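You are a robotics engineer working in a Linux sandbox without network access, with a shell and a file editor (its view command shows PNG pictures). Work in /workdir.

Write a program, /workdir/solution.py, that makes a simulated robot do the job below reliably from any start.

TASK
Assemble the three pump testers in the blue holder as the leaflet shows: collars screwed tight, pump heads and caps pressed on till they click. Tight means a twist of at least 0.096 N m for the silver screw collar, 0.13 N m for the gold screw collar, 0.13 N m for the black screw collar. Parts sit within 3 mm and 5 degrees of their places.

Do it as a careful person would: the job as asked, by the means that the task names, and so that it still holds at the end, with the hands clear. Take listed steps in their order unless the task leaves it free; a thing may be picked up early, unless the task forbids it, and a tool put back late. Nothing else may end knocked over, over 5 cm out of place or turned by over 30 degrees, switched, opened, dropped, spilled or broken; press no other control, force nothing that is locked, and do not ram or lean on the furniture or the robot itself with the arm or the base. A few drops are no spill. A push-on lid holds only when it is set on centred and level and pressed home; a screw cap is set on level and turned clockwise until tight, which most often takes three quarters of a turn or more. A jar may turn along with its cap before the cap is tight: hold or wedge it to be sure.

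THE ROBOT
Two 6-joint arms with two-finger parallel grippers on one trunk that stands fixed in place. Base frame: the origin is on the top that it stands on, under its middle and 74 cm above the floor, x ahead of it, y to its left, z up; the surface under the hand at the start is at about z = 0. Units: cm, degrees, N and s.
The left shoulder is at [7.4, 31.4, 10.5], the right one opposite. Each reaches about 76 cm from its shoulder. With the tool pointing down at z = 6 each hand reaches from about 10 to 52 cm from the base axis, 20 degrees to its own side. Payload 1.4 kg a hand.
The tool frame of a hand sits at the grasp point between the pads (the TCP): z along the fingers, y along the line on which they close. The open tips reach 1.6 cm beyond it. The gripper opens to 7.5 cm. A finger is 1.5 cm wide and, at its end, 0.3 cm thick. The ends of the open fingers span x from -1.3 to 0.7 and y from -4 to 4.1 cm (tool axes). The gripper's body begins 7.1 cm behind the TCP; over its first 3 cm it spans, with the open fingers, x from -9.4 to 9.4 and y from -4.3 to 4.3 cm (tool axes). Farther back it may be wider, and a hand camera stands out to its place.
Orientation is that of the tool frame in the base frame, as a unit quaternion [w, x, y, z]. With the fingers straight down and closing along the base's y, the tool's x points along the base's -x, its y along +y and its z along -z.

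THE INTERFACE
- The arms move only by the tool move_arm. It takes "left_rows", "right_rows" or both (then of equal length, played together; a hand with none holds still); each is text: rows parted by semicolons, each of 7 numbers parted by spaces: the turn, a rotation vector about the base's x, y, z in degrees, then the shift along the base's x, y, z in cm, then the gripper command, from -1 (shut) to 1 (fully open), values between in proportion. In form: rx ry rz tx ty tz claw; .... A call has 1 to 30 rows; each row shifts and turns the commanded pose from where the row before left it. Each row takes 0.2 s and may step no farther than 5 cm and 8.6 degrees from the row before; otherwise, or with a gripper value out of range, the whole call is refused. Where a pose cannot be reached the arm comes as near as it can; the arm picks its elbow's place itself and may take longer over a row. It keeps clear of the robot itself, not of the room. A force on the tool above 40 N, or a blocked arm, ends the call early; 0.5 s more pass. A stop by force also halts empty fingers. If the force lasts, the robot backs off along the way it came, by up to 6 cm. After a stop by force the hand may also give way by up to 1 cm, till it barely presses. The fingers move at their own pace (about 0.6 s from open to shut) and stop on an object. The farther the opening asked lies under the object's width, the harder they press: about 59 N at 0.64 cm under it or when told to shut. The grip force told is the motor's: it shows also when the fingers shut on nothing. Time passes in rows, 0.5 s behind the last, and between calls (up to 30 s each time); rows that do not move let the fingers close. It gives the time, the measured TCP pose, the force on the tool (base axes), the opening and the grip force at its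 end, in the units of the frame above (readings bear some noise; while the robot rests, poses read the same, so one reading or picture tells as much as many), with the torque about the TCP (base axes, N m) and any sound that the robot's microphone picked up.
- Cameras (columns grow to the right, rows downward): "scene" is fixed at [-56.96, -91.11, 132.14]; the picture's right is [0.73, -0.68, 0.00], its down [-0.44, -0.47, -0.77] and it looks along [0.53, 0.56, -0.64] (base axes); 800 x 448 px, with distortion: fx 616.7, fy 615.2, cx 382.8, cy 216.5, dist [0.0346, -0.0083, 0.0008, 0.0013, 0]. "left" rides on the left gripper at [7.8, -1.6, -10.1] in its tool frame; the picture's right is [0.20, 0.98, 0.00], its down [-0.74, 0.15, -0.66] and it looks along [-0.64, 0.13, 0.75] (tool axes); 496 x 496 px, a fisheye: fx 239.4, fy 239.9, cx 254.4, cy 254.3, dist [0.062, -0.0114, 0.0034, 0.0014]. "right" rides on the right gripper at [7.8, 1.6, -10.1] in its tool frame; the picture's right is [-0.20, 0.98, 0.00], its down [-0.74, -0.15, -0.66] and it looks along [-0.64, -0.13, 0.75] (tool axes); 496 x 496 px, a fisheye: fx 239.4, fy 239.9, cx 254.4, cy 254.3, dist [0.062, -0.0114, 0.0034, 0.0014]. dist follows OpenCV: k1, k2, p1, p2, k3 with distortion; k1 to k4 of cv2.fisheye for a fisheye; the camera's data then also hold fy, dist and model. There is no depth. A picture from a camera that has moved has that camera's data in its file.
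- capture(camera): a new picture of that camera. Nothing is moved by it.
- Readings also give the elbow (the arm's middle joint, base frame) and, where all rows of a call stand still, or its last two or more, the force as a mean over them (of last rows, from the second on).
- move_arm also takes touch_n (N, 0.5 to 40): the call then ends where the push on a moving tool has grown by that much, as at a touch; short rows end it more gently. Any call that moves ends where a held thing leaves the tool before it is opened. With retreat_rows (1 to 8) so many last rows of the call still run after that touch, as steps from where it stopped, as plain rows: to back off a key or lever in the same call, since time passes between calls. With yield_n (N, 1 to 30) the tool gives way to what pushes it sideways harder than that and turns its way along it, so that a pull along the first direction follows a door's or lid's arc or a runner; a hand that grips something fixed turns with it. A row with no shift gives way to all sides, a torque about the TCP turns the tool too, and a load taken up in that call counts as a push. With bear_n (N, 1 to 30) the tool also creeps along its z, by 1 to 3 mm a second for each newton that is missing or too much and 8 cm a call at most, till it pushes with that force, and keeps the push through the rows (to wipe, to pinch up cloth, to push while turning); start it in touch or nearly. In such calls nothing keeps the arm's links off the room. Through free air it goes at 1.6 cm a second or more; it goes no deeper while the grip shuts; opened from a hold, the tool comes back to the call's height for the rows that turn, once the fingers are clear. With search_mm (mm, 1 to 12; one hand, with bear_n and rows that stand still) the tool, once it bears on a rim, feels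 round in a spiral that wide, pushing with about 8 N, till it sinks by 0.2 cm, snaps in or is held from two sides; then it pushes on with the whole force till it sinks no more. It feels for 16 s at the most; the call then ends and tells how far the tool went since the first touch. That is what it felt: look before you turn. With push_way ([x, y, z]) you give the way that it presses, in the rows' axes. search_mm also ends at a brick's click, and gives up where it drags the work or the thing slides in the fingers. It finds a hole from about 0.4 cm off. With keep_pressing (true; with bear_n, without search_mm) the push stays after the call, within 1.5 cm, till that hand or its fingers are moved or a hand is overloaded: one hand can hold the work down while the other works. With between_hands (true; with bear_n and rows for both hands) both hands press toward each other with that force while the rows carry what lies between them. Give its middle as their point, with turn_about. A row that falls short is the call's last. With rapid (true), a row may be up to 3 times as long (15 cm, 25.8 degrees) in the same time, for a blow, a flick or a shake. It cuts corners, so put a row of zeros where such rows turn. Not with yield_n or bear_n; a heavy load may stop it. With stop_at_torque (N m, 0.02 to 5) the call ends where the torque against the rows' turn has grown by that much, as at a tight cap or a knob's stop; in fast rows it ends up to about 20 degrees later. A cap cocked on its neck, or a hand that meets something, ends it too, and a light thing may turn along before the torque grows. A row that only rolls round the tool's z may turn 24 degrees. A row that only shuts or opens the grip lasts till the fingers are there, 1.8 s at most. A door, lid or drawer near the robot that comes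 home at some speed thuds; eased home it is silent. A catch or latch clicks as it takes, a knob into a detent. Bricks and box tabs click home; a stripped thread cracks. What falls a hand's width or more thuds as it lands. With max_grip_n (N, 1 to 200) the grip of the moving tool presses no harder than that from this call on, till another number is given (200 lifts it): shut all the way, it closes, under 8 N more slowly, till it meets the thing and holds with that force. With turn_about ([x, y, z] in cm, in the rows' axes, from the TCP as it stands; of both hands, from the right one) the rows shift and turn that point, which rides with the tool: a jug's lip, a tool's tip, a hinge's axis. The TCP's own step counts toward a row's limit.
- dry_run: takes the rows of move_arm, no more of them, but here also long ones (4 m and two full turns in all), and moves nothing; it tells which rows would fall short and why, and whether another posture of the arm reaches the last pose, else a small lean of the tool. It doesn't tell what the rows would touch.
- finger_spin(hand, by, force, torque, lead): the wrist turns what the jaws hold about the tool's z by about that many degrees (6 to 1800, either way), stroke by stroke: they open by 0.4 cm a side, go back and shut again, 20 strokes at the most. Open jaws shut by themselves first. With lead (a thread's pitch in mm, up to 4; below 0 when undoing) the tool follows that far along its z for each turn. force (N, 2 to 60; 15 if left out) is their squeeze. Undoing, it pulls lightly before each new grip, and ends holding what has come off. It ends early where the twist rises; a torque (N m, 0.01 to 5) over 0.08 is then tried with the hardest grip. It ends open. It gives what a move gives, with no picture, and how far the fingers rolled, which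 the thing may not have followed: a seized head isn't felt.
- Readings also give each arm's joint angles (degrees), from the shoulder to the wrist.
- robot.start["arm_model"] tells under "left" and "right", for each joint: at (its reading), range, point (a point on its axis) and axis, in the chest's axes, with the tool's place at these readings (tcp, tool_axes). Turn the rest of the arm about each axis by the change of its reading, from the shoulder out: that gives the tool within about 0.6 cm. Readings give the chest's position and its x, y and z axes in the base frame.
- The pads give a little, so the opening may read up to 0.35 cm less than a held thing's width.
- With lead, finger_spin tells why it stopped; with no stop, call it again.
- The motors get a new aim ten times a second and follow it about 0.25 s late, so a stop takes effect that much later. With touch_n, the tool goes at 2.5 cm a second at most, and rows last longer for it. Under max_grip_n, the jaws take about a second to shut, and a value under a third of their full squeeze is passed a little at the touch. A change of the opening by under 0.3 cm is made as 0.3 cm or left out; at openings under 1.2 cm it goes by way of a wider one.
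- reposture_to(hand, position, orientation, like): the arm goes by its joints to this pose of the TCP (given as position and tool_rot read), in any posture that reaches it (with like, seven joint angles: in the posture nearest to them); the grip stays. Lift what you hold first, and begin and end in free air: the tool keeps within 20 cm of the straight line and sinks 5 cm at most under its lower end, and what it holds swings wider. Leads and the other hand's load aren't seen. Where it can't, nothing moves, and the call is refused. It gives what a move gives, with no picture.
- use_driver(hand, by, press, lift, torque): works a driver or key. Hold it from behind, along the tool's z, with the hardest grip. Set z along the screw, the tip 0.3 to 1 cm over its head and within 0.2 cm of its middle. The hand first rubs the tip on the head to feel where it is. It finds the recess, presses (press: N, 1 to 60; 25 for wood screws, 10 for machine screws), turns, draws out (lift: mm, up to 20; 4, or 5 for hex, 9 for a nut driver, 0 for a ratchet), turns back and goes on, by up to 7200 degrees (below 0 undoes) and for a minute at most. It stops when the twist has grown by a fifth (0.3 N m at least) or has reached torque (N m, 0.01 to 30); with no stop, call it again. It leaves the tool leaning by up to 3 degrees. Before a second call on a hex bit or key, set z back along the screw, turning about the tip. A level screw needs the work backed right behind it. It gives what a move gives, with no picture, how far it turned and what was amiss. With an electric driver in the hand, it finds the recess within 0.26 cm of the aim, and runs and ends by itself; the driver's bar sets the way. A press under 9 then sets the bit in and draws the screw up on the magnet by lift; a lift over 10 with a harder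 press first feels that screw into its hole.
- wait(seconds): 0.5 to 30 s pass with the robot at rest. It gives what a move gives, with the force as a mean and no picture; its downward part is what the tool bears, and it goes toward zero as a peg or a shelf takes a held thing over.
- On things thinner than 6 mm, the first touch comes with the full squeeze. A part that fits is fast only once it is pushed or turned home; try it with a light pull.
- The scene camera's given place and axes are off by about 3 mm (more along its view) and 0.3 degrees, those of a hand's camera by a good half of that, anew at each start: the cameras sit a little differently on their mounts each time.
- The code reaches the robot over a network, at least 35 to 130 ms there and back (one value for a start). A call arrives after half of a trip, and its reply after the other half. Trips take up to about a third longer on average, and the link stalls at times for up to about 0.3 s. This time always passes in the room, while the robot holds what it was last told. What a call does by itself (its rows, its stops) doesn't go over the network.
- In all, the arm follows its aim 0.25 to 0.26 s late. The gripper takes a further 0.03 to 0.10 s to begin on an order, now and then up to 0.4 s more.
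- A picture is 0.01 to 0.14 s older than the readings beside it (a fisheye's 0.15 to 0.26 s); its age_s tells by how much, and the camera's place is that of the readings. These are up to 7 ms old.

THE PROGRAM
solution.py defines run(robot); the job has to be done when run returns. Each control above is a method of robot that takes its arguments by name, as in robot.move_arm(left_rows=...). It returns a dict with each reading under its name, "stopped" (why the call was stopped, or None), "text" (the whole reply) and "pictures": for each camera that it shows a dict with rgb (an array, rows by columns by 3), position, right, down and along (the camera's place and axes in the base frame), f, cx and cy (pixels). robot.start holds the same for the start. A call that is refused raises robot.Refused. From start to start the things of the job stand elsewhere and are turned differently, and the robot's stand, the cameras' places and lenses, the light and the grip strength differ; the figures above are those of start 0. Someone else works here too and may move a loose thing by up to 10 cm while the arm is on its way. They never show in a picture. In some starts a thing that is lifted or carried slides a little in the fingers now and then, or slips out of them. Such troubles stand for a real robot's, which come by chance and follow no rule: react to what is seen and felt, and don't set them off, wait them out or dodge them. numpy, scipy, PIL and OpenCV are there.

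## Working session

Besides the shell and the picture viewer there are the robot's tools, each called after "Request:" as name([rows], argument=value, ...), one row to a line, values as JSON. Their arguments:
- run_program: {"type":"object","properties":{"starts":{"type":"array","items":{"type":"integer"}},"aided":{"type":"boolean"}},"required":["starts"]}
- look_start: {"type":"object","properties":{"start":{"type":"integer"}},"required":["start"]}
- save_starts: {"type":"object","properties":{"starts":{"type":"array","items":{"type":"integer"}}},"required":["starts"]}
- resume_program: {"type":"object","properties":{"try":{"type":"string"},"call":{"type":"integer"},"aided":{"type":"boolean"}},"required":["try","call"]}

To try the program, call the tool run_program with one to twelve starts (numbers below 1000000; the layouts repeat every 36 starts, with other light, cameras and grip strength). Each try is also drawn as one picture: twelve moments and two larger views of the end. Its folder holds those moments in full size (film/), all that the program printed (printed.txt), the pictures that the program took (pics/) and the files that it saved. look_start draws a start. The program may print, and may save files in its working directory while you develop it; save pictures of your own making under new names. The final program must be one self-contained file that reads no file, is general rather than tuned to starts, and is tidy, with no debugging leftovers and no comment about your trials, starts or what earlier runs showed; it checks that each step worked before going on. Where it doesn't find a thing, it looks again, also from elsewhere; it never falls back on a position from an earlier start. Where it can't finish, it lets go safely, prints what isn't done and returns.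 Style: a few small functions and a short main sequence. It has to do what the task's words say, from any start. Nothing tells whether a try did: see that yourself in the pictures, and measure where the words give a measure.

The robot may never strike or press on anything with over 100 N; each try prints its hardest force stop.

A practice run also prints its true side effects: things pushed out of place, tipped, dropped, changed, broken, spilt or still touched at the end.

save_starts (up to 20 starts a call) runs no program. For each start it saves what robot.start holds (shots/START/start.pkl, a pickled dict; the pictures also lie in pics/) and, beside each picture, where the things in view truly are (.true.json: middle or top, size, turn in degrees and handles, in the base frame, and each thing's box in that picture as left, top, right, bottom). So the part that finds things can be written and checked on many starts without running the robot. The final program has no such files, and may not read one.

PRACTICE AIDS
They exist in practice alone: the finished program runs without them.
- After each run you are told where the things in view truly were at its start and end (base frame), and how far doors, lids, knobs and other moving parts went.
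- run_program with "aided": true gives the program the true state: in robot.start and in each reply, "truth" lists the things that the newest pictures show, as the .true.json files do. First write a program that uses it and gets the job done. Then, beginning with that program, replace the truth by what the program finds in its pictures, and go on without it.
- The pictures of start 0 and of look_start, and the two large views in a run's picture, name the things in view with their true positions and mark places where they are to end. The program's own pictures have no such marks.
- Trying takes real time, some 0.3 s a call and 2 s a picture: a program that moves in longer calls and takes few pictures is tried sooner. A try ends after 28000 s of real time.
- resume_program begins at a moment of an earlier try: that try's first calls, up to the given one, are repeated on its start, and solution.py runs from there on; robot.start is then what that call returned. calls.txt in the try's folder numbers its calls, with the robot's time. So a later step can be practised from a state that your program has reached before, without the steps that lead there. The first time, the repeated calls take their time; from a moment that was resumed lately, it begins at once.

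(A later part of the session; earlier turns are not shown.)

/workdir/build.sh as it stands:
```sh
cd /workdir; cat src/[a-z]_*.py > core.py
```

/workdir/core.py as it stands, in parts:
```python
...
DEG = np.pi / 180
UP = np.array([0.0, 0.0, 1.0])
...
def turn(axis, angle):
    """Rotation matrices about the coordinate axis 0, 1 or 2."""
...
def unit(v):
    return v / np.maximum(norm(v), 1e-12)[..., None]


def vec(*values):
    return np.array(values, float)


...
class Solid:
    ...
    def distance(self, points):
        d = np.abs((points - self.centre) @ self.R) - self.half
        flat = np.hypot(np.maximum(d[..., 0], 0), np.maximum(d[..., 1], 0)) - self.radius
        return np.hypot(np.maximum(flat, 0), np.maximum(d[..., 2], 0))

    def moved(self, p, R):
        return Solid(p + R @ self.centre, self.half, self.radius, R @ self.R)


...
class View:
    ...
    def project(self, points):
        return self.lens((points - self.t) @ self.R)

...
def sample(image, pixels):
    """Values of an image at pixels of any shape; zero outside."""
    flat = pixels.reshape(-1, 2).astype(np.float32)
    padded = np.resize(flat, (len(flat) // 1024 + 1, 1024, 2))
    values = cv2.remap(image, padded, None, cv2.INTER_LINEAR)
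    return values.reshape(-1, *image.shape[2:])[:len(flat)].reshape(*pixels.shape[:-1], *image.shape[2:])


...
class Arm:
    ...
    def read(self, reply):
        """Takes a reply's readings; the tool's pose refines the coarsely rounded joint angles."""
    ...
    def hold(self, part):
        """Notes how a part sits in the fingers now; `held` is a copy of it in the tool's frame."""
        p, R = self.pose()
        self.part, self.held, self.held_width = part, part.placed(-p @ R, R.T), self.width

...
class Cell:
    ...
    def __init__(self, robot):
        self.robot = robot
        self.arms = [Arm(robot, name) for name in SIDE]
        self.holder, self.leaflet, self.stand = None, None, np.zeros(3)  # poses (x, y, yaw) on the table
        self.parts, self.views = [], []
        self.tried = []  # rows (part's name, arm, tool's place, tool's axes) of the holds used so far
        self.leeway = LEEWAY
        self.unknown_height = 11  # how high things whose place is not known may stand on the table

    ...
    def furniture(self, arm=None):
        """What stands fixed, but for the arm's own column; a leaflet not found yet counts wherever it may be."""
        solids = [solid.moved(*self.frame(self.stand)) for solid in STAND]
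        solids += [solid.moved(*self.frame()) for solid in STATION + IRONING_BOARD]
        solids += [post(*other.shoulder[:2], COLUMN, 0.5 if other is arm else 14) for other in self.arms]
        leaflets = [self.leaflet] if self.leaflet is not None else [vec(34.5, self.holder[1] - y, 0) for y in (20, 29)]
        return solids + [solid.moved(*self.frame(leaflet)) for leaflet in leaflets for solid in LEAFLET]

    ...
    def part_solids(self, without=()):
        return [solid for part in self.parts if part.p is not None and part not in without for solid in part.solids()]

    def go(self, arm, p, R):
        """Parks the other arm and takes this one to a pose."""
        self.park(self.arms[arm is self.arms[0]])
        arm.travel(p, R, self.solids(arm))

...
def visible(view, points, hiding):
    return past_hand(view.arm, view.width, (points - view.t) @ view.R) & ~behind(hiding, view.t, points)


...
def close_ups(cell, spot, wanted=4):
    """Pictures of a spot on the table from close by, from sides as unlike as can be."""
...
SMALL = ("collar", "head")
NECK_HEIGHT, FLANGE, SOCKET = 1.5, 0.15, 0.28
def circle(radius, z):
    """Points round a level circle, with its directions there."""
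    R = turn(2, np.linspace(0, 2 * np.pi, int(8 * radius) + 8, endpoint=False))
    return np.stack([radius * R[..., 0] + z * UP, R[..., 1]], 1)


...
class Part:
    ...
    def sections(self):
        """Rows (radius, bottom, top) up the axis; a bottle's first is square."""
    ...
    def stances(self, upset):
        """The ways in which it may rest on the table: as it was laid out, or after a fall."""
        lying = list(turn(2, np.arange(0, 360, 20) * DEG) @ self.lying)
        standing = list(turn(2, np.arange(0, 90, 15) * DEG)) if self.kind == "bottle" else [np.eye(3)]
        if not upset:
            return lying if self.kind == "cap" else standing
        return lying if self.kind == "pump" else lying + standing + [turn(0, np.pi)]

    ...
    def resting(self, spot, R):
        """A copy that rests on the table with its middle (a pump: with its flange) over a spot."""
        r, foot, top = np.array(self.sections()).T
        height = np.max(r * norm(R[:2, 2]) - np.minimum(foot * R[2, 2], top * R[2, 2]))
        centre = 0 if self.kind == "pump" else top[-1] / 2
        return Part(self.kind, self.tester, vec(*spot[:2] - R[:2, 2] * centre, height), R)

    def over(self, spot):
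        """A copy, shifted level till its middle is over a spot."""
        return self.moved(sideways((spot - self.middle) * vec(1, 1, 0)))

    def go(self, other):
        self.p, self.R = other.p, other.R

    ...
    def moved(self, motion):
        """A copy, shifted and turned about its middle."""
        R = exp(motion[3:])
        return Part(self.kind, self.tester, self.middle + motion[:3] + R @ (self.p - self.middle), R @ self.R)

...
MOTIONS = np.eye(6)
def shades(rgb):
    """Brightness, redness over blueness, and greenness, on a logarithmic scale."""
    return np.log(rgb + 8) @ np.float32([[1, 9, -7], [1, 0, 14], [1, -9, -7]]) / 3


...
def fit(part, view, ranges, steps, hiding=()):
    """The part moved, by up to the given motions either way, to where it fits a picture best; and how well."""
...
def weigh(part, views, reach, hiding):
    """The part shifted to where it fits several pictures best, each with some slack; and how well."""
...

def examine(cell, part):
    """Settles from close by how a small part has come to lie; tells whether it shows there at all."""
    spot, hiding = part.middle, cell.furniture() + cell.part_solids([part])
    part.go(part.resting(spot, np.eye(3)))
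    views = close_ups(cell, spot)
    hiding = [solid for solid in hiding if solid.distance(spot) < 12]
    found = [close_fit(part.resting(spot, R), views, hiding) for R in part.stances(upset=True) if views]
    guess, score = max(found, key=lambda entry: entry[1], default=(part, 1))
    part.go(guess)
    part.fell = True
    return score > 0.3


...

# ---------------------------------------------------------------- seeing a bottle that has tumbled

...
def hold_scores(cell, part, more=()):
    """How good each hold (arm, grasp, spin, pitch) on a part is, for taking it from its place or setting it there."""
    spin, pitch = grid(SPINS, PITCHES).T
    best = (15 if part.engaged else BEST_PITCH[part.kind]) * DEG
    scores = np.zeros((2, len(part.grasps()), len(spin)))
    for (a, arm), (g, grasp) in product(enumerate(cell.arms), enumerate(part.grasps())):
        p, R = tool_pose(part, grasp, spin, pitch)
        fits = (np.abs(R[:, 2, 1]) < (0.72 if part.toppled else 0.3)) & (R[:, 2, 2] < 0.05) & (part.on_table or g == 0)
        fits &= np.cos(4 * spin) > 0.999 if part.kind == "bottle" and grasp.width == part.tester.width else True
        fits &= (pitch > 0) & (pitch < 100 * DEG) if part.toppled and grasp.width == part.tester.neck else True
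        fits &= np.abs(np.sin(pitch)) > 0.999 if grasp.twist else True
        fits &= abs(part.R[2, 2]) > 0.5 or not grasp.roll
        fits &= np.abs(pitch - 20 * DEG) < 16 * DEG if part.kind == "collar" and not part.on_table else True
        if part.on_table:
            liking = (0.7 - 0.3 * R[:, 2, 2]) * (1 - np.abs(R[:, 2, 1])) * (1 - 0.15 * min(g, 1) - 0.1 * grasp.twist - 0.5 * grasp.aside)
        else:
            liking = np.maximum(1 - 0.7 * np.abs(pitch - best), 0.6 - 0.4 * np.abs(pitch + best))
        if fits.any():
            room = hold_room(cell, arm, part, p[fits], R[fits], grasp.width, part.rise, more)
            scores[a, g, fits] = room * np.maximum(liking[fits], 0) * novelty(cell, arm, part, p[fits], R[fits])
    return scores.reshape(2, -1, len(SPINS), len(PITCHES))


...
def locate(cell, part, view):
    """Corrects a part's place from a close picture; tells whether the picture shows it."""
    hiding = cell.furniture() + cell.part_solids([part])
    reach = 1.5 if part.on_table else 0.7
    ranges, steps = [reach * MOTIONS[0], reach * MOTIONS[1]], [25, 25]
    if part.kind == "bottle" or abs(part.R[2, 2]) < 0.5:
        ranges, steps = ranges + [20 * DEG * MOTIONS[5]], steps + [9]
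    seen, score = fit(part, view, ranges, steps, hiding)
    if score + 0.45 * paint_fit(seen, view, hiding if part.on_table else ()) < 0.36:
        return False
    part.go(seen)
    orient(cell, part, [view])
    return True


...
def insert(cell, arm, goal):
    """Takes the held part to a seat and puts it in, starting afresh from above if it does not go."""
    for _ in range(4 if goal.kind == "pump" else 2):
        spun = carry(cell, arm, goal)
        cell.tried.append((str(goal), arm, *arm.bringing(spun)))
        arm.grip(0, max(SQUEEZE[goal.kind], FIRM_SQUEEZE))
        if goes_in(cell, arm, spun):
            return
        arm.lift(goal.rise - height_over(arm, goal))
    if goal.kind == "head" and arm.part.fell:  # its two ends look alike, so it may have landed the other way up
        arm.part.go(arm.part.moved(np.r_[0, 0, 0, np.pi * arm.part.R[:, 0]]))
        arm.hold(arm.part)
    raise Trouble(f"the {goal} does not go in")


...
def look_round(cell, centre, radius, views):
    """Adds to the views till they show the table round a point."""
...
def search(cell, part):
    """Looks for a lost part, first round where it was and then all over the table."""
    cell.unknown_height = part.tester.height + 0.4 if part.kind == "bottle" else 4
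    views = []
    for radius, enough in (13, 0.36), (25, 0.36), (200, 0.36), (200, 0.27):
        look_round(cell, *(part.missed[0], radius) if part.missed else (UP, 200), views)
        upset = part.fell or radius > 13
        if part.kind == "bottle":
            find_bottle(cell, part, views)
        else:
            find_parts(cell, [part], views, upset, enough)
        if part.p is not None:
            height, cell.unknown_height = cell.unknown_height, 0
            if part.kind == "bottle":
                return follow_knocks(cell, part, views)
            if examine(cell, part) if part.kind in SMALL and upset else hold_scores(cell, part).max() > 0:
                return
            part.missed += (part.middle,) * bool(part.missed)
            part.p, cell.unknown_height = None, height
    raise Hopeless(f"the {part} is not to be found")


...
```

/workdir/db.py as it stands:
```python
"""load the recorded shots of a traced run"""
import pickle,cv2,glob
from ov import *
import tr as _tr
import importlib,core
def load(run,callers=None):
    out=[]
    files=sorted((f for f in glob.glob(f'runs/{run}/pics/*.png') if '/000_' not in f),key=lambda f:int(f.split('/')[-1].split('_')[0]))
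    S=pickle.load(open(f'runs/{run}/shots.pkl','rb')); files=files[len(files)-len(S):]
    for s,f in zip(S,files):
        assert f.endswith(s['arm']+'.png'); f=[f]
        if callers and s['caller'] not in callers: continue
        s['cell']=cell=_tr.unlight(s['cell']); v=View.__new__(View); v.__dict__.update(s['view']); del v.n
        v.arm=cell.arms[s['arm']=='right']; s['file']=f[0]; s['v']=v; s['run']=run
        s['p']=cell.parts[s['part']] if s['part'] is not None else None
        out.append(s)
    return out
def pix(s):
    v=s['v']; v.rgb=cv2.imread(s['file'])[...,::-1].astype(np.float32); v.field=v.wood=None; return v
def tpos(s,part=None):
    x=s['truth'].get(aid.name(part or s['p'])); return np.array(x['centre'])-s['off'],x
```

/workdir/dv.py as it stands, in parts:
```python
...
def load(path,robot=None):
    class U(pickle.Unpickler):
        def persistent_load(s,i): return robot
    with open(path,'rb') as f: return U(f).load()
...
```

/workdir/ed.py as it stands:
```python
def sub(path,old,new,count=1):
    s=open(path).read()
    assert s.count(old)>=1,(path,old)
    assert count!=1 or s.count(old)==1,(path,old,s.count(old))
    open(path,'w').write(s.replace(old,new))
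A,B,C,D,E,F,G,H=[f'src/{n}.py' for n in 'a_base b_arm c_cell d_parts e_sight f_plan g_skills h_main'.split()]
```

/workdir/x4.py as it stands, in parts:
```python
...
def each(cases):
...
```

```bash
cd /workdir; for s in 188 189 190; do echo == $s; grep -E "DROP|EXAMINED|Trying|GIVE|RESULT|RELAY" runs/054_start$s/trace.txt | grep -v "slipped out" | sed -E 's/ z \[.*\]//; s/T-B.*//; s/ +/ /g' | cut -c1-150 ; done
```

```text
== 188
[136 200] DROP serum collar ang -31 from [ 17.45 -37.33 7.83] w 3.19
[184 269] EXAMINED search True serum collar [ 28.53 -35.11 1.34] [-0.17 -0.98 -0.14] true [ 28.6 -35.15 1.3 ] tilt 99 yaw 8.0
[184 269] PICK serum collar right at [ 28.53 -35.11 1.34] grasp 2 pitch -100 spin 172 score 0.03 RELAY [ 32.85 -29.09 1.34] 
[194 321] Trying again: the serum collar is not reached by the fingers.
[196 326] PICK serum collar right at [ 28.71 -35.11 1.34] grasp 2 pitch -120 spin 180 score 0.03 RELAY [ 34.27 -28.7 1.34] 
[206 375] Trying again: the serum collar is not reached by the fingers.
[208 379] PICK serum collar right at [ 28.95 -34.58 1.34] grasp 1 pitch -65 spin 180 score 0.09 RELAY [ 34.38 -28.9 1.35] 
[249 472] EXAMINED set_down True serum collar [ 35.1 -28.94 0.9 ] [0. 0. 1.] true [ 35.3 -28.95 0.9 ] tilt 0 yaw -21.0
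[266 500] RESULT serum collar ok [-0.13 -0.15 0.17] true [30.3 6.45 14.2 ] tilt 1 yaw 31.0
[289 538] DROP foundation collar ang -43 from [ 37.6 -11.13 7.25] w 3.48
[353 626] EXAMINED search True foundation collar [ 40.32 -10.54 0.9 ] [0. 0. 1.] true [ 40.5 -10.55 0.9 ] tilt 0 yaw 95.0
[374 665] RESULT foundation collar ok [ 0.01 -0.12 -0.24] true [30.6 -2.45 14. ] tilt 0 yaw 102.0
[400 712] DROP cleanser collar ang 38 from [ 15.08 -11.62 7.97] w 3.83
[476 819] EXAMINED search False cleanser collar [ 32.52 -41.66 1.64] [-0.76 0.64 -0.14] true [-4.7 -6.05 1.5 ] tilt 99 yaw -84.0
[588 978] GIVE UP cleanser collar the cleanser collar is not to be found true [-4.7 -6.05 1.5 ] tilt 99 yaw -84.0
[639 991] PICK serum head left at [12.5 33.1 0.8] grasp 0 pitch -35 spin 60 score 0.41 RELAY [26.36 40.51 0.8 ] 
[655 1106] DROP serum head ang 0 from [12.85 33.62 5.53] w 2.29
[704 1170] EXAMINED search True serum head [19.03 32.78 0.75] [-1. 0. 0.] true [19.2 32.65 0.7 ] tilt 90 yaw 87.0
[719 1170] PICK serum head left at [19.03 32.78 0.75] grasp 2 pitch -100 spin 188 score 0.06 RELAY [20.26 40.82 0.75] 
[731 1230] Trying again: the serum head is not reached by the fingers.
[750 1234] PICK serum head left at [19.01 32.58 0.75] grasp 1 pitch -100 spin 172 score 0.06 RELAY [16.51 41.74 0.75] 
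[760 1286] Trying again: the serum head is not reached by the fingers.
[774 1291] PICK serum head left at [19.24 32.78 0.75] grasp 1 pitch -100 spin 188 score 0.06 RELAY [26.25 40.97 0.75] 
[778 1339] Trying again: the serum head lies otherwise than thought.
[797 1341] PICK serum head left at [19.01 32.51 0.75] grasp 1 pitch -95 spin 188 score 0.06 RELAY [16.22 41.87 0.75] 
[801 1389] Trying again: the serum head lies otherwise than thought.
[813 1391] PICK serum head left at [19.03 32.89 0.75] grasp 1 pitch -100 spin 188 score 0.03 RELAY [19.77 42.57 0.75] 
[823 1444] Trying again: the serum head is not reached by the fingers.
[840 1449] PICK serum head left at [19.02 32.68 0.75] grasp 1 pitch -105 spin 188 score 0.03 RELAY [17.02 40.43 0.75] 
[881 1552] EXAMINED set_down True serum head [17.27 40.45 0.75] [-0.17 0.98 0. ] true [17.4 40.35 0.7 ] tilt 90 yaw 10.0
[881 1552] PICK serum head left at [17.27 40.45 0.75] grasp 1 pitch 70 spin 352 score 0.20 RELAY [22.48 42.25 1.02] 
[915 1632] EXAMINED set_down True serum head [22.41 41.75 0.8 ] [0. 0. 1.] true [22.5 41.75 0.8 ] tilt 0 yaw -87.0
[930 1657] RESULT serum head ok [ 0.02 -0. -0.08] true [30.6 6.35 13.9 ] tilt 2 yaw -161.0
[957 1698] DROP foundation head ang 56 from [12.41 21.32 6.59] w 2.42
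[993 1746] EXAMINED search True foundation head [19.91 19.02 0.82] [ 0.94 -0.34 0. ] true [20. 18.95 0.8 ] tilt 90 yaw 73.0
[1003 1746] PICK foundation head left at [19.91 19.02 0.82] grasp 1 pitch 110 spin 0 score 0.12 RELAY [18.87 39.26 0.82] 
[1039 1846] EXAMINED set_down True foundation head [19.08 39.05 0.82] [-0.5 0.87 0. ] true [19.3 38.95 0.8 ] tilt 90 yaw -149.0
[1039 1846] PICK foundation head left at [19.08 39.05 0.82] grasp 1 pitch 60 spin 0 score 0.46 RELAY [18.09 40.22 1.05] 
[1076 1936] EXAMINED set_down True foundation head [18.3 40.1 0.8] [0. 0. 1.] true [18.4 40.05 0.8 ] tilt 0 yaw 155.0
[1091 1959] RESULT foundation head ok [-0.28 0.04 0.08] true [30.8 -2.15 15.2 ] tilt 1 yaw 72.0
[1114 2003] DROP cleanser head ang 42 from [21.98 31.75 7.08] w 2.58
[1146 2049] EXAMINED search True cleanser head [20.87 30.23 0.8 ] [ 0. -0. -1.] true [21. 30.15 0.8 ] tilt 180 yaw 71.0
[1148 2049] PICK cleanser head left at [20.87 30.23 0.8 ] grasp 1 pitch 155 spin 98 score 0.14 RELAY [18.49 31.83 1.13] 
[1184 2145] EXAMINED set_down True cleanser head [17.95 30.97 0.9 ] [0.17 0.98 0. ] true [18.3 30.95 0.9 ] tilt 90 yaw -19.0
[1190 2145] PICK cleanser head left at [17.95 30.97 0.9 ] grasp 1 pitch 60 spin 0 score 0.45 RELAY [18.83 41.59 1.08] 
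[1225 2248] EXAMINED set_down True cleanser head [19.31 40.98 0.8 ] [0. 0. 1.] true [19.5 40.95 0.8 ] tilt 0 yaw -64.0
[1240 2274] RESULT cleanser head ok [-0.26 -0.01 -0.04] true [ 30.3 -10.55 16.8 ] tilt 0 yaw -109.0
[1259 2303] sco:ok fco:ok cco:GIVE she:ok fhe:ok che:ok
== 189
[139 210] DROP serum collar ang 32 from [ 17.91 -10.55 8.15] w 3.22
[182 279] EXAMINED search True serum collar [ 2.11 -12.77 1.34] [ 0.76 0.64 -0.14] true [ 2.12 -12.8 1.3 ] tilt 99 yaw -80.0
[209 307] PICK serum collar right at [ 2.11 -12.77 1.34] grasp 0 pitch 65 spin 0 score 0.53 RELAY [ 36.32 -51.32 1.35] 
[248 387] EXAMINED set_down True serum collar [ 36.59 -50.84 0.9 ] [0. 0. 1.] true [ 36.52 -50.9 0.9 ] tilt 0 yaw -119.0
[264 410] RESULT serum collar ok [-0.13 -0.08 -0.07] true [30.82 -3.6 14.1 ] tilt 1 yaw -36.0
[286 450] DROP foundation collar ang -48 from [14.21 -2.46 6.98] w 3.5
[328 508] EXAMINED search True foundation collar [12.4 5.57 1.49] [ 0.17 -0.98 -0.14] true [12.42 5.5 1.4 ] tilt 99 yaw -136.0
[343 518] PICK foundation collar right at [12.4 5.57 1.49] grasp 0 pitch -60 spin 180 score 0.56 RELAY [ 18.35 -15.24 1.41] 
[379 612] EXAMINED set_down True foundation collar [ 18.2 -15.16 0.9 ] [0. 0. 1.] true [ 18.22 -15.2 0.9 ] tilt 0 yaw 139.0
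[395 638] RESULT foundation collar ok [-0.29 0.09 0.14] true [ 30.72 -11.9 14.8 ] tilt 1 yaw 132.0
[420 682] DROP cleanser collar ang -39 from [ 38.01 -60.57 6.72] w 3.79
[472 742] EXAMINED search True cleanser collar [ 46.46 -56.44 0.9 ] [ 0. -0. -1.] true [ 46.42 -56.4 0.9 ] tilt 180 yaw -163.0
[472 742] PICK cleanser collar right at [ 46.46 -56.44 0.9 ] grasp 2 pitch 155 spin 308 score 0.03 RELAY [ 22.37 -56.7 1.75] 
[511 830] EXAMINED set_down True cleanser collar [ 22.79 -56.45 1.64] [-0.5 -0.86 -0.14] true [ 22.62 -56.5 1.5 ] tilt 99 yaw 174.0
[529 830] PICK cleanser collar right at [ 22.79 -56.45 1.64] grasp 0 pitch 70 spin 0 score 0.50 RELAY [ 37.18 -53.56 1.46] 
[565 921] EXAMINED set_down True cleanser collar [ 37.5 -53.61 0.9 ] [0. 0. 1.] true [ 37.52 -53.5 0.9 ] tilt 0 yaw 96.0
[581 943] RESULT cleanser collar ok [-0.17 -0.16 -0.05] true [ 31.32 -20.9 16.1 ] tilt 1 yaw 156.0
[605 985] DROP serum head ang -42 from [25.7 14.35 7. ] w 2.26
[649 1045] EXAMINED search True serum head [23.39 5.17 0.75] [-0.77 -0.64 0. ] true [23.42 5.1 0.7 ] tilt 90 yaw 128.0
[653 1045] PICK serum head left at [23.39 5.17 0.75] grasp 1 pitch 65 spin 0 score 0.46 RELAY [25.78 32.6 1.02] 
[687 1138] EXAMINED set_down True serum head [26.01 31.93 0.8 ] [0. 0. 1.] true [26.02 31.9 0.8 ] tilt 0 yaw -30.0
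[701 1164] RESULT serum head ok [-0.11 0.08 0.08] true [30.72 -3.6 14.3 ] tilt 0 yaw -77.0
[723 1206] DROP foundation head ang 36 from [23.64 -1.16 7.34] w 2.4
[771 1269] EXAMINED search True foundation head [19.87 -6.06 0.8 ] [ 0. -0. -1.] true [19.92 -6.1 0.8 ] tilt 180 yaw 65.0
[771 1269] PICK foundation head right at [19.87 -6.06 0.8 ] grasp 1 pitch -170 spin 150 score 0.02 RELAY [ 19.4 -35.83 0.8 ] 
[805 1350] EXAMINED set_down True foundation head [ 19.27 -35.7 0.8 ] [ 0. -0. -1.] true [ 19.32 -35.7 0.8 ] tilt 180 yaw -18.0
[805 1350] PICK foundation head right at [ 19.27 -35.7 0.8 ] grasp 1 pitch 155 spin 158 score 0.09 RELAY [ 22.64 -35.18 1.06] 
[843 1433] EXAMINED set_down True foundation head [ 21.89 -35.33 0.82] [0.77 0.64 0. ] true [ 21.92 -35.4 0.8 ] tilt 90 yaw -58.0
[843 1433] PICK foundation head right at [ 21.89 -35.33 0.82] grasp 1 pitch 70 spin 0 score 0.24 RELAY [ 28.67 -56.28 1.05] 
[878 1517] EXAMINED set_down True foundation head [ 28.31 -56.33 0.8 ] [0. 0. 1.] true [ 28.32 -56.4 0.8 ] tilt 0 yaw -174.0
[892 1539] RESULT foundation head ok [-0.02 -0.05 -0.1 ] true [ 31.32 -12.2 14.2 ] tilt 0 yaw -90.0
[912 1577] DROP cleanser head ang -35 from [29.49 15.42 5.99] w 2.58
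[958 1640] EXAMINED search True cleanser head [33.57 15.65 0.8 ] [0. 0. 1.] true [33.72 15.6 0.8 ] tilt 0 yaw 167.0
[979 1686] RESULT cleanser head ok [-0.32 0.11 -0.07] true [ 30.92 -19.9 16.2 ] tilt 1 yaw 123.0
== 190
[138 197] DROP serum collar ang 58 from [18.28 2.74 7.47] w 3.18
[174 247] EXAMINED search True serum collar [16.56 6.72 0.9 ] [ 0. -0. -1.] true [17. 2.31 6.6 ] tilt 57 yaw -104.0 OLD
[185 260] PICK serum collar left at [16.56 6.72 0.9 ] grasp 2 pitch -145 spin 270 score 0.03 RELAY [17.15 51.02 1.47] 
[223 377] EXAMINED set_down True serum collar [17.11 50.8 1.34] [ 0.99 0. -0.14] true [16.8 50.71 1.3 ] tilt 99 yaw 93.0
[223 377] PICK serum collar left at [17.11 50.8 1.34] grasp 0 pitch 70 spin 0 score 0.54 RELAY [20.15 49.88 1.35] 
[260 464] EXAMINED set_down True serum collar [20.36 49.44 0.9 ] [0. 0. 1.] true [20. 49.41 0.9 ] tilt 0 yaw -116.0
[276 490] RESULT serum collar ok [-0.29 -0.15 0.1 ] true [30.7 16.31 14. ] tilt 0 yaw 162.0
[301 531] DROP foundation collar ang 33 from [ 32.86 -16.13 7.73] w 3.48
[333 570] EXAMINED search True foundation collar [ 28.27 -16.88 0.9 ] [ 0. -0. -1.] true [ 32.4 -15.99 6.1 ] tilt 32 yaw 6.0 OLD
[339 584] PICK foundation collar right at [ 28.27 -16.88 0.9 ] grasp 2 pitch 145 spin 248 score 0.03 RELAY [ 23.12 -14.38 1.61] 
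[375 683] EXAMINED set_down True foundation collar [ 23.19 -15.25 1.49] [-0.5 0.86 -0.14] true [ 23.2 -15.09 1.4 ] tilt 99 yaw 28.0
[376 683] PICK foundation collar left at [ 23.19 -15.25 1.49] grasp 0 pitch -60 spin 180 score 0.56 RELAY [16.1 50.44 1.41] 
[417 795] EXAMINED set_down True foundation collar [15.8 50.48 0.9 ] [0. 0. 1.] true [15.4 50.31 0.9 ] tilt 0 yaw -126.0
[433 819] RESULT foundation collar ok [-0.18 0.19 0.24] true [30.7 8.31 15.1 ] tilt 1 yaw 144.0
[459 868] DROP cleanser collar ang -31 from [18.49 -3.82 7.6 ] w 3.85
[507 932] EXAMINED search True cleanser collar [22.43 -7.72 0.9 ] [ 0. -0. -1.] true [19. -3.49 6.2 ] tilt 31 yaw -176.0 OLD
[513 952] PICK cleanser collar left at [22.43 -7.72 0.9 ] grasp 2 pitch -135 spin 248 score 0.03 RELAY [16.44 47.96 1.75] 
[552 1056] EXAMINED set_down False cleanser collar [16.67 48.58 1.64] [ 0.17 -0.98 -0.14] true [16.2 48.31 1.5 ] tilt 99 yaw -159.0
[552 1056] Trying again: the cleanser collar has rolled away.
[582 1093] EXAMINED search True cleanser collar [16.53 48.41 1.64] [ 0.17 -0.98 -0.14] true [16.2 48.31 1.5 ] tilt 99 yaw -159.0
[584 1093] PICK cleanser collar left at [16.53 48.41 1.64] grasp 0 pitch -60 spin 180 score 0.55 RELAY [24.13 52.27 1.46] 
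[620 1189] EXAMINED set_down True cleanser collar [24.07 52.22 0.9 ] [0. 0. 1.] true [23.7 52.11 0.9 ] tilt 0 yaw -150.0
[637 1216] RESULT cleanser collar ok [-0.1 -0.02 0.11] true [30.9 -0.59 16.4 ] tilt 0 yaw 121.0
[659 1256] DROP serum head ang -42 from [15.67 15.53 6.6 ] w 2.29
[699 1308] EXAMINED search False serum head [ 5.9 -0.58 0.75] [1. 0. 0.] true [16.7 19.31 0.7 ] tilt 90 yaw -74.0
[743 1380] EXAMINED search True serum head [17.07 19.29 0.75] [-0.94 -0.34 0. ] true [16.7 19.31 0.7 ] tilt 90 yaw -74.0
[779 1387] PICK serum head left at [17.07 19.29 0.75] grasp 1 pitch -60 spin 180 score 0.41 RELAY [17.74 49.31 1.02] 
[813 1483] EXAMINED set_down True serum head [16.85 49.07 0.8 ] [0. 0. 1.] true [16.6 48.91 0.8 ] tilt 0 yaw 55.0
[827 1509] RESULT serum head ok [-0.09 0.22 0.15] true [31. 16.51 13.9 ] tilt 1 yaw -28.0
[849 1547] DROP foundation head ang 31 from [13.31 22.53 6.8 ] w 2.44
[889 1591] EXAMINED search True foundation head [13.87 23.83 0.8 ] [0. 0. 1.] true [13.7 23.81 0.8 ] tilt 0 yaw -156.0
[905 1616] RESULT foundation head ok [-0.22 0.04 0.3 ] true [31.1 8.21 15.4 ] tilt 2 yaw -89.0
[926 1652] DROP cleanser head ang -38 from [29.48 41.77 6.64] w 2.59
[978 1716] EXAMINED search True cleanser head [18.38 42.98 0.9 ] [0.94 0.34 0. ] true [18. 42.81 0.9 ] tilt 90 yaw -71.0
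[986 1716] PICK cleanser head left at [18.38 42.98 0.9 ] grasp 1 pitch 65 spin 352 score 0.34 RELAY [ 31.85 -16.57 1.08] 
[1024 1817] EXAMINED set_down True cleanser head [ 31.55 -16.28 0.8 ] [0. 0. 1.] true [ 31.6 -16.29 0.8 ] tilt 0 yaw -69.0
[1038 1838] RESULT cleanser head ok [-0.12 -0.01 -0.07] true [31.3 -0.79 16.1 ] tilt 1 yaw -40.0
```

```bash
cd /workdir && awk '/^\[184 /,/^\[208 /' runs/054_start188/trace.txt | grep -vE "close_fit" | cut -c1-220; awk '/^\[719 /,/^\[802 /' runs/054_start188/trace.txt | grep -E "settle|fit locate|Trying|travel" | cut -c1-220; python - <<'E'
import re,glob,numpy as np
for f in sorted(glob.glob('/workdir/runs/054*/trace.txt')):
    sc=[]
    for l in open(f):
        if m:=re.search(r'fit close_fit .* score (-?[\d.]+)',l): sc.append(float(m[1]))
        elif 'EXAMINED' in l:
            a=np.array(sc).reshape(20,-1); m=a.mean(1); j=m[:18].argmax(); sc=[]
            print(l.split()[3:7],a.shape[1],'up %.2f down %.2f lie %.2f opp %.2f'%(m[18],m[19],m[j],m[(j+9)%18]),re.search(r'tilt \d+',l)[0])
E
```

```text
[184 269] look close_ups right
[184 269] EXAMINED search True serum collar [ 28.53 -35.11   1.34] [-0.17 -0.98 -0.14] true [ 28.6  -35.15   1.3 ] tilt 99 yaw 8.0 z [-0.6, 3.1]
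[184 269] FOUND serum collar [ 28.53 -35.11   1.34] T-B [ 0.06 -0.04 -0.04] tilt 99/98
[184 269] FOUNDAS serum collar [ 28.53 -35.11   1.34] [-0.17 -0.98 -0.14] true [ 28.6  -35.15   1.3 ] tilt 99 yaw 8.0 z [-0.6, 3.1]
[184 269] PICK serum collar right at [ 28.53 -35.11   1.34] grasp 2 pitch -100 spin 172 score 0.03 RELAY [ 32.85 -29.09   1.34] T-B [ 0.06 -0.04 -0.04] tilt 99/98
[186 304]    travel right [ 28.76 -34.52   6.31] miss [-0.04  0.14  0.23] q [ -0.39  -1.1  120.37  63.18  89.4  -81.5 ]
[188 305] look approach right
[188 305]   fit locate serum collar score 0.26 paint 0.50 moved [ 0.17 -0.    0.  ] rot [  0.    -0.   -13.28] T-B [-0.11 -0.04 -0.04] (along 0.06 across 0.10) tilt 99/98
[189 308]    settle approach [ 29.06 -34.58   6.31] miss [-0.13  0.03  0.03] rot [ 0.01  0.17 -0.06] lines 1 bias [ 0.14 -0.16 -0.03  0.01 -0.03  0.17]
[194 321]    settle approach [ 29.06 -34.58   2.31] miss [ 0.35  0.55 -1.87] rot [ 1.94  0.22 -0.11] lines 5 bias [-0.57  1.    1.   -1.   -1.   -1.  ]
[194 321] Trying again: the serum collar is not reached by the fingers.
[195 324]    line lift [ 28.71 -35.1    8.68] f 0 miss [ 0.57 -0.5   2.4 ] rot [-2.34 -2.45  0.06] F [-1.7  0.1 -1.8] w 4.0 
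[195 324]    REGAIN lift [ 0.43 -2.31 -3.38  3.12  2.19  0.7 ]
[196 326] PICK serum collar right at [ 28.71 -35.11   1.34] grasp 2 pitch -120 spin 180 score 0.03 RELAY [ 34.27 -28.7    1.34] T-B [-0.11 -0.04 -0.04] tilt 99/98
[198 358]    travel right [ 29.08 -34.26   6.26] miss [-0.02 -0.18 -0.33] q [ 10.49   6.13 117.47  64.23 105.59 -55.19]
[200 359] look approach right
[200 359]   fit locate serum collar score 0.26 paint 0.60 moved [0.24 0.53 0.  ] rot [0. 0. 5.] T-B [-0.35 -0.57 -0.04] (along 0.66 across 0.10) tilt 99/98
[201 362]    settle approach [ 29.24 -33.7    6.26] miss [0.09 0.04 0.05] rot [-0.1   0.11  0.1 ] lines 1 bias [ 0.1   0.26 -0.35  0.22  0.07  0.01]
[206 375]    settle approach [ 29.24 -33.7    2.26] miss [-0.1   0.61 -1.28] rot [ 2.79  0.56 -1.01] lines 5 bias [-1.    1.    1.   -1.   -1.   -0.58]
[206 375] Trying again: the serum collar is not reached by the fingers.
[207 377]    line lift [ 29.33 -34.27   8.02] f 0 miss [0.78 0.09 2.3 ] rot [-2.11 -3.5   1.31] F [ 0.4 -0.5 -1.7] w 4.0 
[207 377]    REGAIN lift [ 1.6  -2.81 -2.21  2.37  2.69  1.  ]
[208 379] PICK serum collar right at [ 28.95 -34.58   1.34] grasp 1 pitch -65 spin 180 score 0.09 RELAY [ 34.38 -28.9    1.35] T-B [-0.35 -0.57 -0.04] tilt 99/98
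[721 1220]    travel left [19.59 32.93  5.89] miss [-0.83 -0.4  -0.05] q [ 13.35  -6.8  127.96  65.27  93.85  15.49]
[723 1221]   fit locate serum head score 0.29 paint 0.81 moved [-0.03 -0.2   0.  ] rot [-0.   -0.   10.16] T-B [ 0.19  0.07 -0.05] (along -0.19 across 0.08) tilt 90/90
[727 1228]    settle approach [19.53 32.82  5.89] miss [ 0.04  0.02 -0.02] rot [-0.2  -0.16 -0.31] lines 2 bias [ 0.37  0.04  0.07 -0.07  0.12  0.37]
[731 1230]    settle approach [19.53 32.82  1.89] miss [-0.04  0.01 -0.93] rot [-0.12  0.03 -0.14] lines 1 bias [ 0.37  0.04  0.07 -0.07  0.12  0.37]
[731 1230] Trying again: the serum head is not reached by the fingers.
[752 1280]    travel left [19.16 32.43  6.02] miss [-0.21  0.12 -0.08] q [  4.69  -7.49 129.08  66.77  83.61  -5.4 ]
[754 1281]   fit locate serum head score 0.29 paint 0.79 moved [0.23 0.2  0.  ] rot [ -0.     0.   -10.16] T-B [-0.04 -0.13 -0.05] (along 0.06 across -0.12) tilt 90/90
[756 1285]    settle approach [19.36 32.61  6.02] miss [ 0.04 -0.04 -0.05] rot [ 0.06  0.12 -0.22] lines 1 bias [-0.25  0.22 -0.02 -0.08 -0.06 -0.03]
[760 1286]    settle approach [19.36 32.61  2.02] miss [ 0.1  -0.01 -3.11] rot [ 0.03 -0.   -0.04] lines 1 bias [-0.25  0.22 -0.02 -0.08 -0.06 -0.03]
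[760 1286] Trying again: the serum head is not reached by the fingers.
[776 1338]    travel left [19.36 32.95  6.02] miss [ 0.11 -0.19 -0.64] q [ 13.2   -7.71 127.82  68.53  93.4   15.3 ]
[778 1339]   fit locate serum head score 0.23 paint 0.83 moved [-0.23 -0.27  0.  ] rot [  0.    0.  -20.7] T-B [ 0.19  0.14 -0.05] (along -0.19 across 0.14) tilt 90/90
[778 1339] Trying again: the serum head lies otherwise than thought.
[799 1388]    travel left [19.08 32.66  6.03] miss [ 0.09 -0.01 -0.33] q [  7.41 -12.1  130.89  67.1   93.39  29.2 ]
[801 1389]   fit locate serum head score 0.24 paint 0.77 moved [0.03 0.37 0.  ] rot [-0.    0.   19.53] T-B [ 0.16 -0.24 -0.05] (along -0.23 across -0.16) tilt 90/90
[801 1389] Trying again: the serum head lies otherwise than thought.
['search', 'True', 'serum', 'collar'] 4 up 0.18 down 0.21 lie 0.32 opp 0.19 tilt 99
['set_down', 'True', 'serum', 'collar'] 4 up 0.57 down 0.35 lie 0.23 opp 0.21 tilt 0
['search', 'True', 'foundation', 'collar'] 4 up 0.59 down 0.35 lie 0.22 opp 0.18 tilt 0
['search', 'False', 'cleanser', 'collar'] 4 up 0.22 down 0.17 lie 0.22 opp 0.20 tilt 99
['search', 'True', 'serum', 'head'] 4 up 0.23 down 0.20 lie 0.42 opp 0.42 tilt 90
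['set_down', 'True', 'serum', 'head'] 4 up 0.25 down 0.20 lie 0.53 opp 0.48 tilt 90
['set_down', 'True', 'serum', 'head'] 4 up 0.36 down 0.28 lie 0.23 opp 0.20 tilt 0
['search', 'True', 'foundation', 'head'] 4 up 0.33 down 0.27 lie 0.56 opp 0.48 tilt 90
['set_down', 'True', 'foundation', 'head'] 4 up 0.36 down 0.28 lie 0.61 opp 0.54 tilt 90
['set_down', 'True', 'foundation', 'head'] 4 up 0.59 down 0.45 lie 0.34 opp 0.30 tilt 0
['search', 'True', 'cleanser', 'head'] 4 up 0.57 down 0.63 lie 0.35 opp 0.34 tilt 180
['set_down', 'True', 'cleanser', 'head'] 4 up 0.33 down 0.26 lie 0.43 opp 0.36 tilt 90
['set_down', 'True', 'cleanser', 'head'] 4 up 0.55 down 0.40 lie 0.36 opp 0.30 tilt 0
['search', 'True', 'serum', 'collar'] 4 up 0.21 down 0.21 lie 0.38 opp 0.16 tilt 99
['set_down', 'True', 'serum', 'collar'] 4 up 0.49 down 0.34 lie 0.21 opp 0.19 tilt 0
['search', 'True', 'foundation', 'collar'] 4 up 0.21 down 0.27 lie 0.33 opp 0.16 tilt 99
['set_down', 'True', 'foundation', 'collar'] 4 up 0.54 down 0.30 lie 0.27 opp 0.22 tilt 0
['search', 'True', 'cleanser', 'collar'] 4 up 0.27 down 0.63 lie 0.19 opp 0.16 tilt 180
['set_down', 'True', 'cleanser', 'collar'] 4 up 0.22 down 0.18 lie 0.46 opp 0.18 tilt 99
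['set_down', 'True', 'cleanser', 'collar'] 4 up 0.62 down 0.35 lie 0.22 opp 0.14 tilt 0
['search', 'True', 'serum', 'head'] 4 up 0.31 down 0.24 lie 0.45 opp 0.40 tilt 90
['set_down', 'True', 'serum', 'head'] 4 up 0.44 down 0.34 lie 0.32 opp 0.31 tilt 0
['search', 'True', 'foundation', 'head'] 4 up 0.67 down 0.71 lie 0.44 opp 0.42 tilt 180
['set_down', 'True', 'foundation', 'head'] 4 up 0.65 down 0.71 lie 0.40 opp 0.37 tilt 180
['set_down', 'True', 'foundation', 'head'] 4 up 0.31 down 0.20 lie 0.49 opp 0.46 tilt 90
['set_down', 'True', 'foundation', 'head'] 4 up 0.68 down 0.48 lie 0.45 opp 0.43 tilt 0
['search', 'True', 'cleanser', 'head'] 4 up 0.50 down 0.38 lie 0.34 opp 0.33 tilt 0
['search', 'True', 'serum', 'collar'] 4 up 0.33 down 0.37 lie 0.22 opp 0.16 tilt 57
['set_down', 'True', 'serum', 'collar'] 4 up 0.20 down 0.22 lie 0.32 opp 0.18 tilt 99
['set_down', 'True', 'serum', 'collar'] 4 up 0.47 down 0.29 lie 0.22 opp 0.19 tilt 0
['search', 'True', 'foundation', 'collar'] 4 up 0.29 down 0.59 lie 0.25 opp 0.21 tilt 32
['set_down', 'True', 'foundation', 'collar'] 4 up 0.20 down 0.20 lie 0.42 opp 0.18 tilt 99
['set_down', 'True', 'foundation', 'collar'] 4 up 0.44 down 0.31 lie 0.24 opp 0.19 tilt 0
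['search', 'True', 'cleanser', 'collar'] 4 up 0.29 down 0.40 lie 0.21 opp 0.18 tilt 31
['set_down', 'False', 'cleanser', 'collar'] 4 up 0.17 down 0.21 lie 0.29 opp 0.19 tilt 99
['search', 'True', 'cleanser', 'collar'] 4 up 0.21 down 0.23 lie 0.35 opp 0.19 tilt 99
['set_down', 'True', 'cleanser', 'collar'] 4 up 0.57 down 0.31 lie 0.18 opp 0.15 tilt 0
['search', 'False', 'serum', 'head'] 4 up 0.01 down 0.01 lie 0.13 opp 0.09 tilt 90
['search', 'True', 'serum', 'head'] 4 up 0.24 down 0.20 lie 0.43 opp 0.35 tilt 90
['set_down', 'True', 'serum', 'head'] 4 up 0.42 down 0.32 lie 0.27 opp 0.22 tilt 0
['search', 'True', 'foundation', 'head'] 4 up 0.69 down 0.52 lie 0.42 opp 0.41 tilt 0
['search', 'True', 'cleanser', 'head'] 4 up 0.37 down 0.30 lie 0.67 opp 0.61 tilt 90
['set_down', 'True', 'cleanser', 'head'] 4 up 0.56 down 0.42 lie 0.35 opp 0.35 tilt 0
```

```bash
cd /workdir && PYTHONPATH=/workdir python - <<'E'
from ed import *
s=open(E).read(); i=s.index('def examine'); j=s.index('# ---------------------------------------------------------------- seeing a bottle that has')
s=s[:i]+'''def socket_evidence(head, view, hiding):
    """How much a picture speaks for the head's dark socket being in the end where its pose has it."""
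    facing = unit(view.t - head.middle) @ head.R[:, 2]
    end, ring = head.p + head.R[:, 2] * head.sections()[0][2] * (facing > 0), circle(1, 0)[:, 0] @ head.R.T
    points = end + vec(0.4, 1.8)[:, None, None] * SOCKET * ring
    if abs(facing) < 0.3 or visible(view, points[1], hiding).mean() < 0.9:
        return 0.0
    hole, face = np.median(shades(sample(view.rgb, view.project(points)))[..., 0], 1)
    return -facing * (np.clip(face - hole, 0, 0.4) - 0.12)


def close_fit(part, views, hiding):
    """The part moved to where close pictures show it, and how well they do."""
    part = weigh(part, views, 1.5, hiding)[0]
    seen, scores = zip(*(fit(part, view, 0.4 * MOTIONS[:2], (9, 9), hiding) for view in views))
    ends = [socket_evidence(*pair, hiding) for pair in zip(seen, views)] if part.kind == "head" else 0
    return part.over(np.mean([each.middle for each in seen], 0)), np.mean(scores) + 0.3 * np.mean(ends)


def examine(cell, part):
    """Settles from close by how a small part has come to lie; tells whether it shows there at all."""
    spot, part.fell = part.middle, True
    if not (views := close_ups(cell, spot)):
        return True
    hiding = [solid for solid in cell.furniture() + cell.part_solids([part]) if solid.distance(spot) < 12]
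    guesses = [part.resting(spot, R) for R in part.stances(upset=True)]
    for spread in (8, 3, 0):
        best, score = max((close_fit(guess, views, hiding) for guess in guesses), key=lambda found: found[1])
        guesses = [best.moved(a * spread * DEG * MOTIONS[5]) for a in (-1, 0, 1)]
    part.go(best)
    return score > 0.26


'''+s[j:]
open(E,'w').write(s)
sub(G,"ranges, steps = ranges + [20 * DEG * MOTIONS[5]], steps + [9]","ranges, steps = ranges + [(4 if part.kind in SMALL else 20) * DEG * MOTIONS[5]], steps + [9]")
sub(F,'''        fits &= abs(part.R[2, 2]) > 0.5 or not grasp.roll
''','''        fits &= abs(part.R[2, 2]) > 0.5 or not grasp.roll
        fits &= part.R[2, 2] < -0.3 or grasp.height > 0.5
''')
E
sh build.sh; cat > x5.py <<'E'
from eps import *
import time
for d in sorted(glob.glob(sys.argv[1])):
    S=db.load(d.split('/')[1]); groups=[]
    for i,s in enumerate(S):
        if s['caller']=='close_ups':
            if groups and groups[-1][-1]==i-1: groups[-1].append(i)
            else: groups.append([i])
    for g in groups:
        cell=S[g[0]]['cell']; part=S[g[0]]['p']; V=[pix(S[i]) for i in g]
        c,x=tpos(S[g[-1]]); spot=part.middle
        hiding=[s for s in cell.furniture()+cell.part_solids([part]) if s.distance(spot)<12]
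        core.close_ups=lambda *a:V
        t=time.time(); ok=core.examine(cell,part); t=time.time()-t
        sc=close_fit(part,V,hiding)[1]; other=close_fit(part.resting(part.middle,part.R@turn(0,np.pi)),V,hiding)[1]
        a=np.degrees(np.arctan2(part.R[1,2],part.R[0,2]))
        ev=[round(float(socket_evidence(fit(part,v,0.4*MOTIONS[:2],(9,9),hiding)[0],v,hiding)),2) for v in V] if part.kind=='head' else ''
        print(d[-3:],part,x['tilt'],round(np.degrees(np.arccos(part.R[2,2]))),'%.2f %.2f'%(sc,other),'dyaw %.0f'%((a-x['yaw'])%180-90) if x['tilt']==90 else '',ev,'%.0fs'%t)
        for v in V: v.rgb=v.field=None
E
python x5.py 'runs/054*'
```

```text
188 serum collar 99 98 0.41 0.25   1s
188 serum collar 0 0 0.57 0.34   1s
188 foundation collar 0 0 0.60 0.37   2s
188 cleanser collar 99 98 0.25 0.19   1s
188 serum head 90 90 0.44 0.41 dyaw 3 [0.14, 0.0, 0.05, 0.0] 1s
188 serum head 90 90 0.55 0.46 dyaw 0 [0.0, 0.0, 0.21, 0.09] 1s
188 serum head 0 0 0.40 0.25  [0.1, 0.1, 0.09, 0.06] 1s
188 foundation head 90 90 0.59 0.49 dyaw 0 [0.0, 0.0, 0.18, 0.0] 1s
188 foundation head 90 90 0.66 0.53 dyaw 2 [0.0, 0.05, 0.18, 0.2] 1s
188 foundation head 0 0 0.62 0.43  [0.08, 0.07, 0.11, 0.06] 1s
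188 cleanser head 180 180 0.69 0.51  [0.19, 0.15, 0.21, 0.25] 1s
188 cleanser head 90 90 0.58 0.46 dyaw 1 [0.12, 0.08, 0.05, 0.0] 1s
188 cleanser head 0 0 0.57 0.40  [0.09, 0.03, 0.0, 0.06] 1s
189 serum collar 99 98 0.39 0.24   1s
189 serum collar 0 0 0.49 0.34   1s
189 foundation collar 99 98 0.41 0.23   1s
189 foundation collar 0 0 0.54 0.31   2s
189 cleanser collar 180 180 0.64 0.26   1s
189 cleanser collar 99 98 0.50 0.27   2s
189 cleanser collar 0 0 0.64 0.34   2s
189 serum head 90 90 0.47 0.38 dyaw 2 [0.0, 0.06, 0.06, 0.18] 1s
189 serum head 0 0 0.47 0.31  [0.1, 0.1, 0.07, 0.1] 1s
189 foundation head 180 180 0.78 0.62  [0.24, 0.14, 0.22, 0.16] 1s
189 foundation head 180 180 0.78 0.58  [0.23, 0.25, 0.23, 0.2] 1s
189 foundation head 90 90 0.58 0.50 dyaw 0 [0.0, 0.08, 0.1, 0.24] 1s
189 foundation head 0 0 0.71 0.46  [0.0, 0.08, 0.07, 0.09] 1s
189 cleanser head 0 0 0.55 0.38  [0.07, 0.12, 0.06, 0.07] 2s
190 serum collar 57 180 0.39 0.30   1s
190 serum collar 99 98 0.43 0.26   1s
190 serum collar 0 0 0.48 0.30   1s
190 foundation collar 32 180 0.60 0.29   1s
190 foundation collar 99 98 0.44 0.30   1s
190 foundation collar 0 0 0.49 0.30   1s
190 cleanser collar 31 180 0.40 0.27   1s
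190 cleanser collar 99 98 0.35 0.25   1s
190 cleanser collar 99 98 0.40 0.33   1s
190 cleanser collar 0 0 0.57 0.31   1s
190 serum head 90 90 0.00 0.00 dyaw -11 [0.0, 0.0, 0.0, 0.0] 1s
190 serum head 90 90 0.51 0.37 dyaw -1 [0.07, 0.17, 0.06, 0.0] 1s
190 serum head 0 0 0.45 0.29  [0.07, 0.11, 0.09, 0.09] 1s
190 foundation head 0 0 0.72 0.46  [0.09, 0.1, 0.07, 0.06] 1s
190 cleanser head 90 90 0.70 0.60 dyaw -2 [0.0, 0.13, 0.08, 0.15] 1s
190 cleanser head 0 0 0.59 0.41  [0.1, 0.08, 0.07, 0.06] 1s
```

```bash
cd /workdir && PYTHONPATH=/workdir python - <<'E'
from ed import *
sub(E,"    return score > 0.26\n","    return score > 0.3\n")
sub(G,'''    if goal.kind == "head" and arm.part.fell:  # its two ends look alike, so it may have landed the other way up
        arm.part.go(arm.part.moved(np.r_[0, 0, 0, np.pi * arm.part.R[:, 0]]))
        arm.hold(arm.part)
''','')
sub(H,'''            part.missed += (part.middle,) * bool(part.missed)
            part.p, cell.unknown_height = None, height
''','''            part.missed += (part.middle,)
            part.p, cell.unknown_height = None, height
''')
sub(H,'''    views = []
    for radius, enough in (13, 0.36), (25, 0.36), (200, 0.36), (200, 0.27):
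        look_round(cell, *(part.missed[0], radius) if part.missed else (UP, 200), views)
''','''    views, last_seen = [], part.missed[:1]
    for radius, enough in (13, 0.36), (25, 0.36), (200, 0.36), (200, 0.27):
        look_round(cell, *(*last_seen, radius) if last_seen else (UP, 200), views)
''')
E
sh build.sh; sed -n '/^def follow_knocks/,/^def next_move/p' core.py
```

```text
def follow_knocks(cell, fallen, views):
    """Looks for the loose parts round a fallen one that the pictures no longer show at their places."""
    for part in cell.parts:
        if part is not fallen and part.p is not None and part.on_table and norm(part.middle - fallen.middle) < 22:
            hiding, before = cell.furniture() + cell.part_solids([part]), part.placed(np.zeros(3), np.eye(3))
            if len(near := best_views(views, part.middle, hiding, 3)) > 1 and weigh(part, near, 0.75, hiding)[1] < 0.33:
                part.lost("is knocked away", fell=True)
                if part.kind != "bottle":
                    find_parts(cell, [part], views, True, 0.45)
                    part.go(before if part.p is None else part)
                if part.kind in SMALL and not examine(cell, part):
                    part.p = None


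def search(cell, part):
    """Looks for a lost part, first round where it was and then all over the table."""
    cell.unknown_height = part.tester.height + 0.4 if part.kind == "bottle" else 4
    views, last_seen = [], part.missed[:1]
    for radius, enough in (13, 0.36), (25, 0.36), (200, 0.36), (200, 0.27):
        look_round(cell, *(*last_seen, radius) if last_seen else (UP, 200), views)
        upset = part.fell or radius > 13
        if part.kind == "bottle":
            find_bottle(cell, part, views)
        else:
            find_parts(cell, [part], views, upset, enough)
        if part.p is not None:
            height, cell.unknown_height = cell.unknown_height, 0
            if part.kind == "bottle":
                return follow_knocks(cell, part, views)
            if examine(cell, part) if part.kind in SMALL and upset else hold_scores(cell, part).max() > 0:
                return
            part.missed += (part.middle,)
            part.p, cell.unknown_height = None, height
    raise Hopeless(f"the {part} is not to be found")


def resting_place(cell, arm, part):
    """Where to put down a held part: a pump in its rack, others on the table; at any slant if there is no other way."""
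    usual = [part.racked(cell)] if part.kind == "pump" else free_spots(cell, part, part.next_stances())
    for spots in usual, free_spots(cell, part, turn(1, np.arange(0, 181, 15) * DEG), 90):
        scores = [placing(cell, arm, spot)[0] for spot in spots]
        if max(scores) > 0:
            break
        part.fell = True
    return spots[np.argmax(scores)]


def back_off(cell):
    """After a trouble: lifts the working hand clear, and puts down what it holds."""
    for arm in cell.arms:
        if arm.is_parked:
            continue
        if not arm.part and arm.opening == 0:
            release(arm, 4.5)
        else:
            arm.lift(arm.part.seated(cell).rise + 0.5 if arm.part else 4.5)
        if part := arm.part:
            has_slid(cell, arm)
            set_down(cell, arm, resting_place(cell, arm, part))
            if part.fell and part.kind == "bottle":
                raise part.lost("may lie otherwise than thought", fell=True)


def next_move(cell, parts):
```

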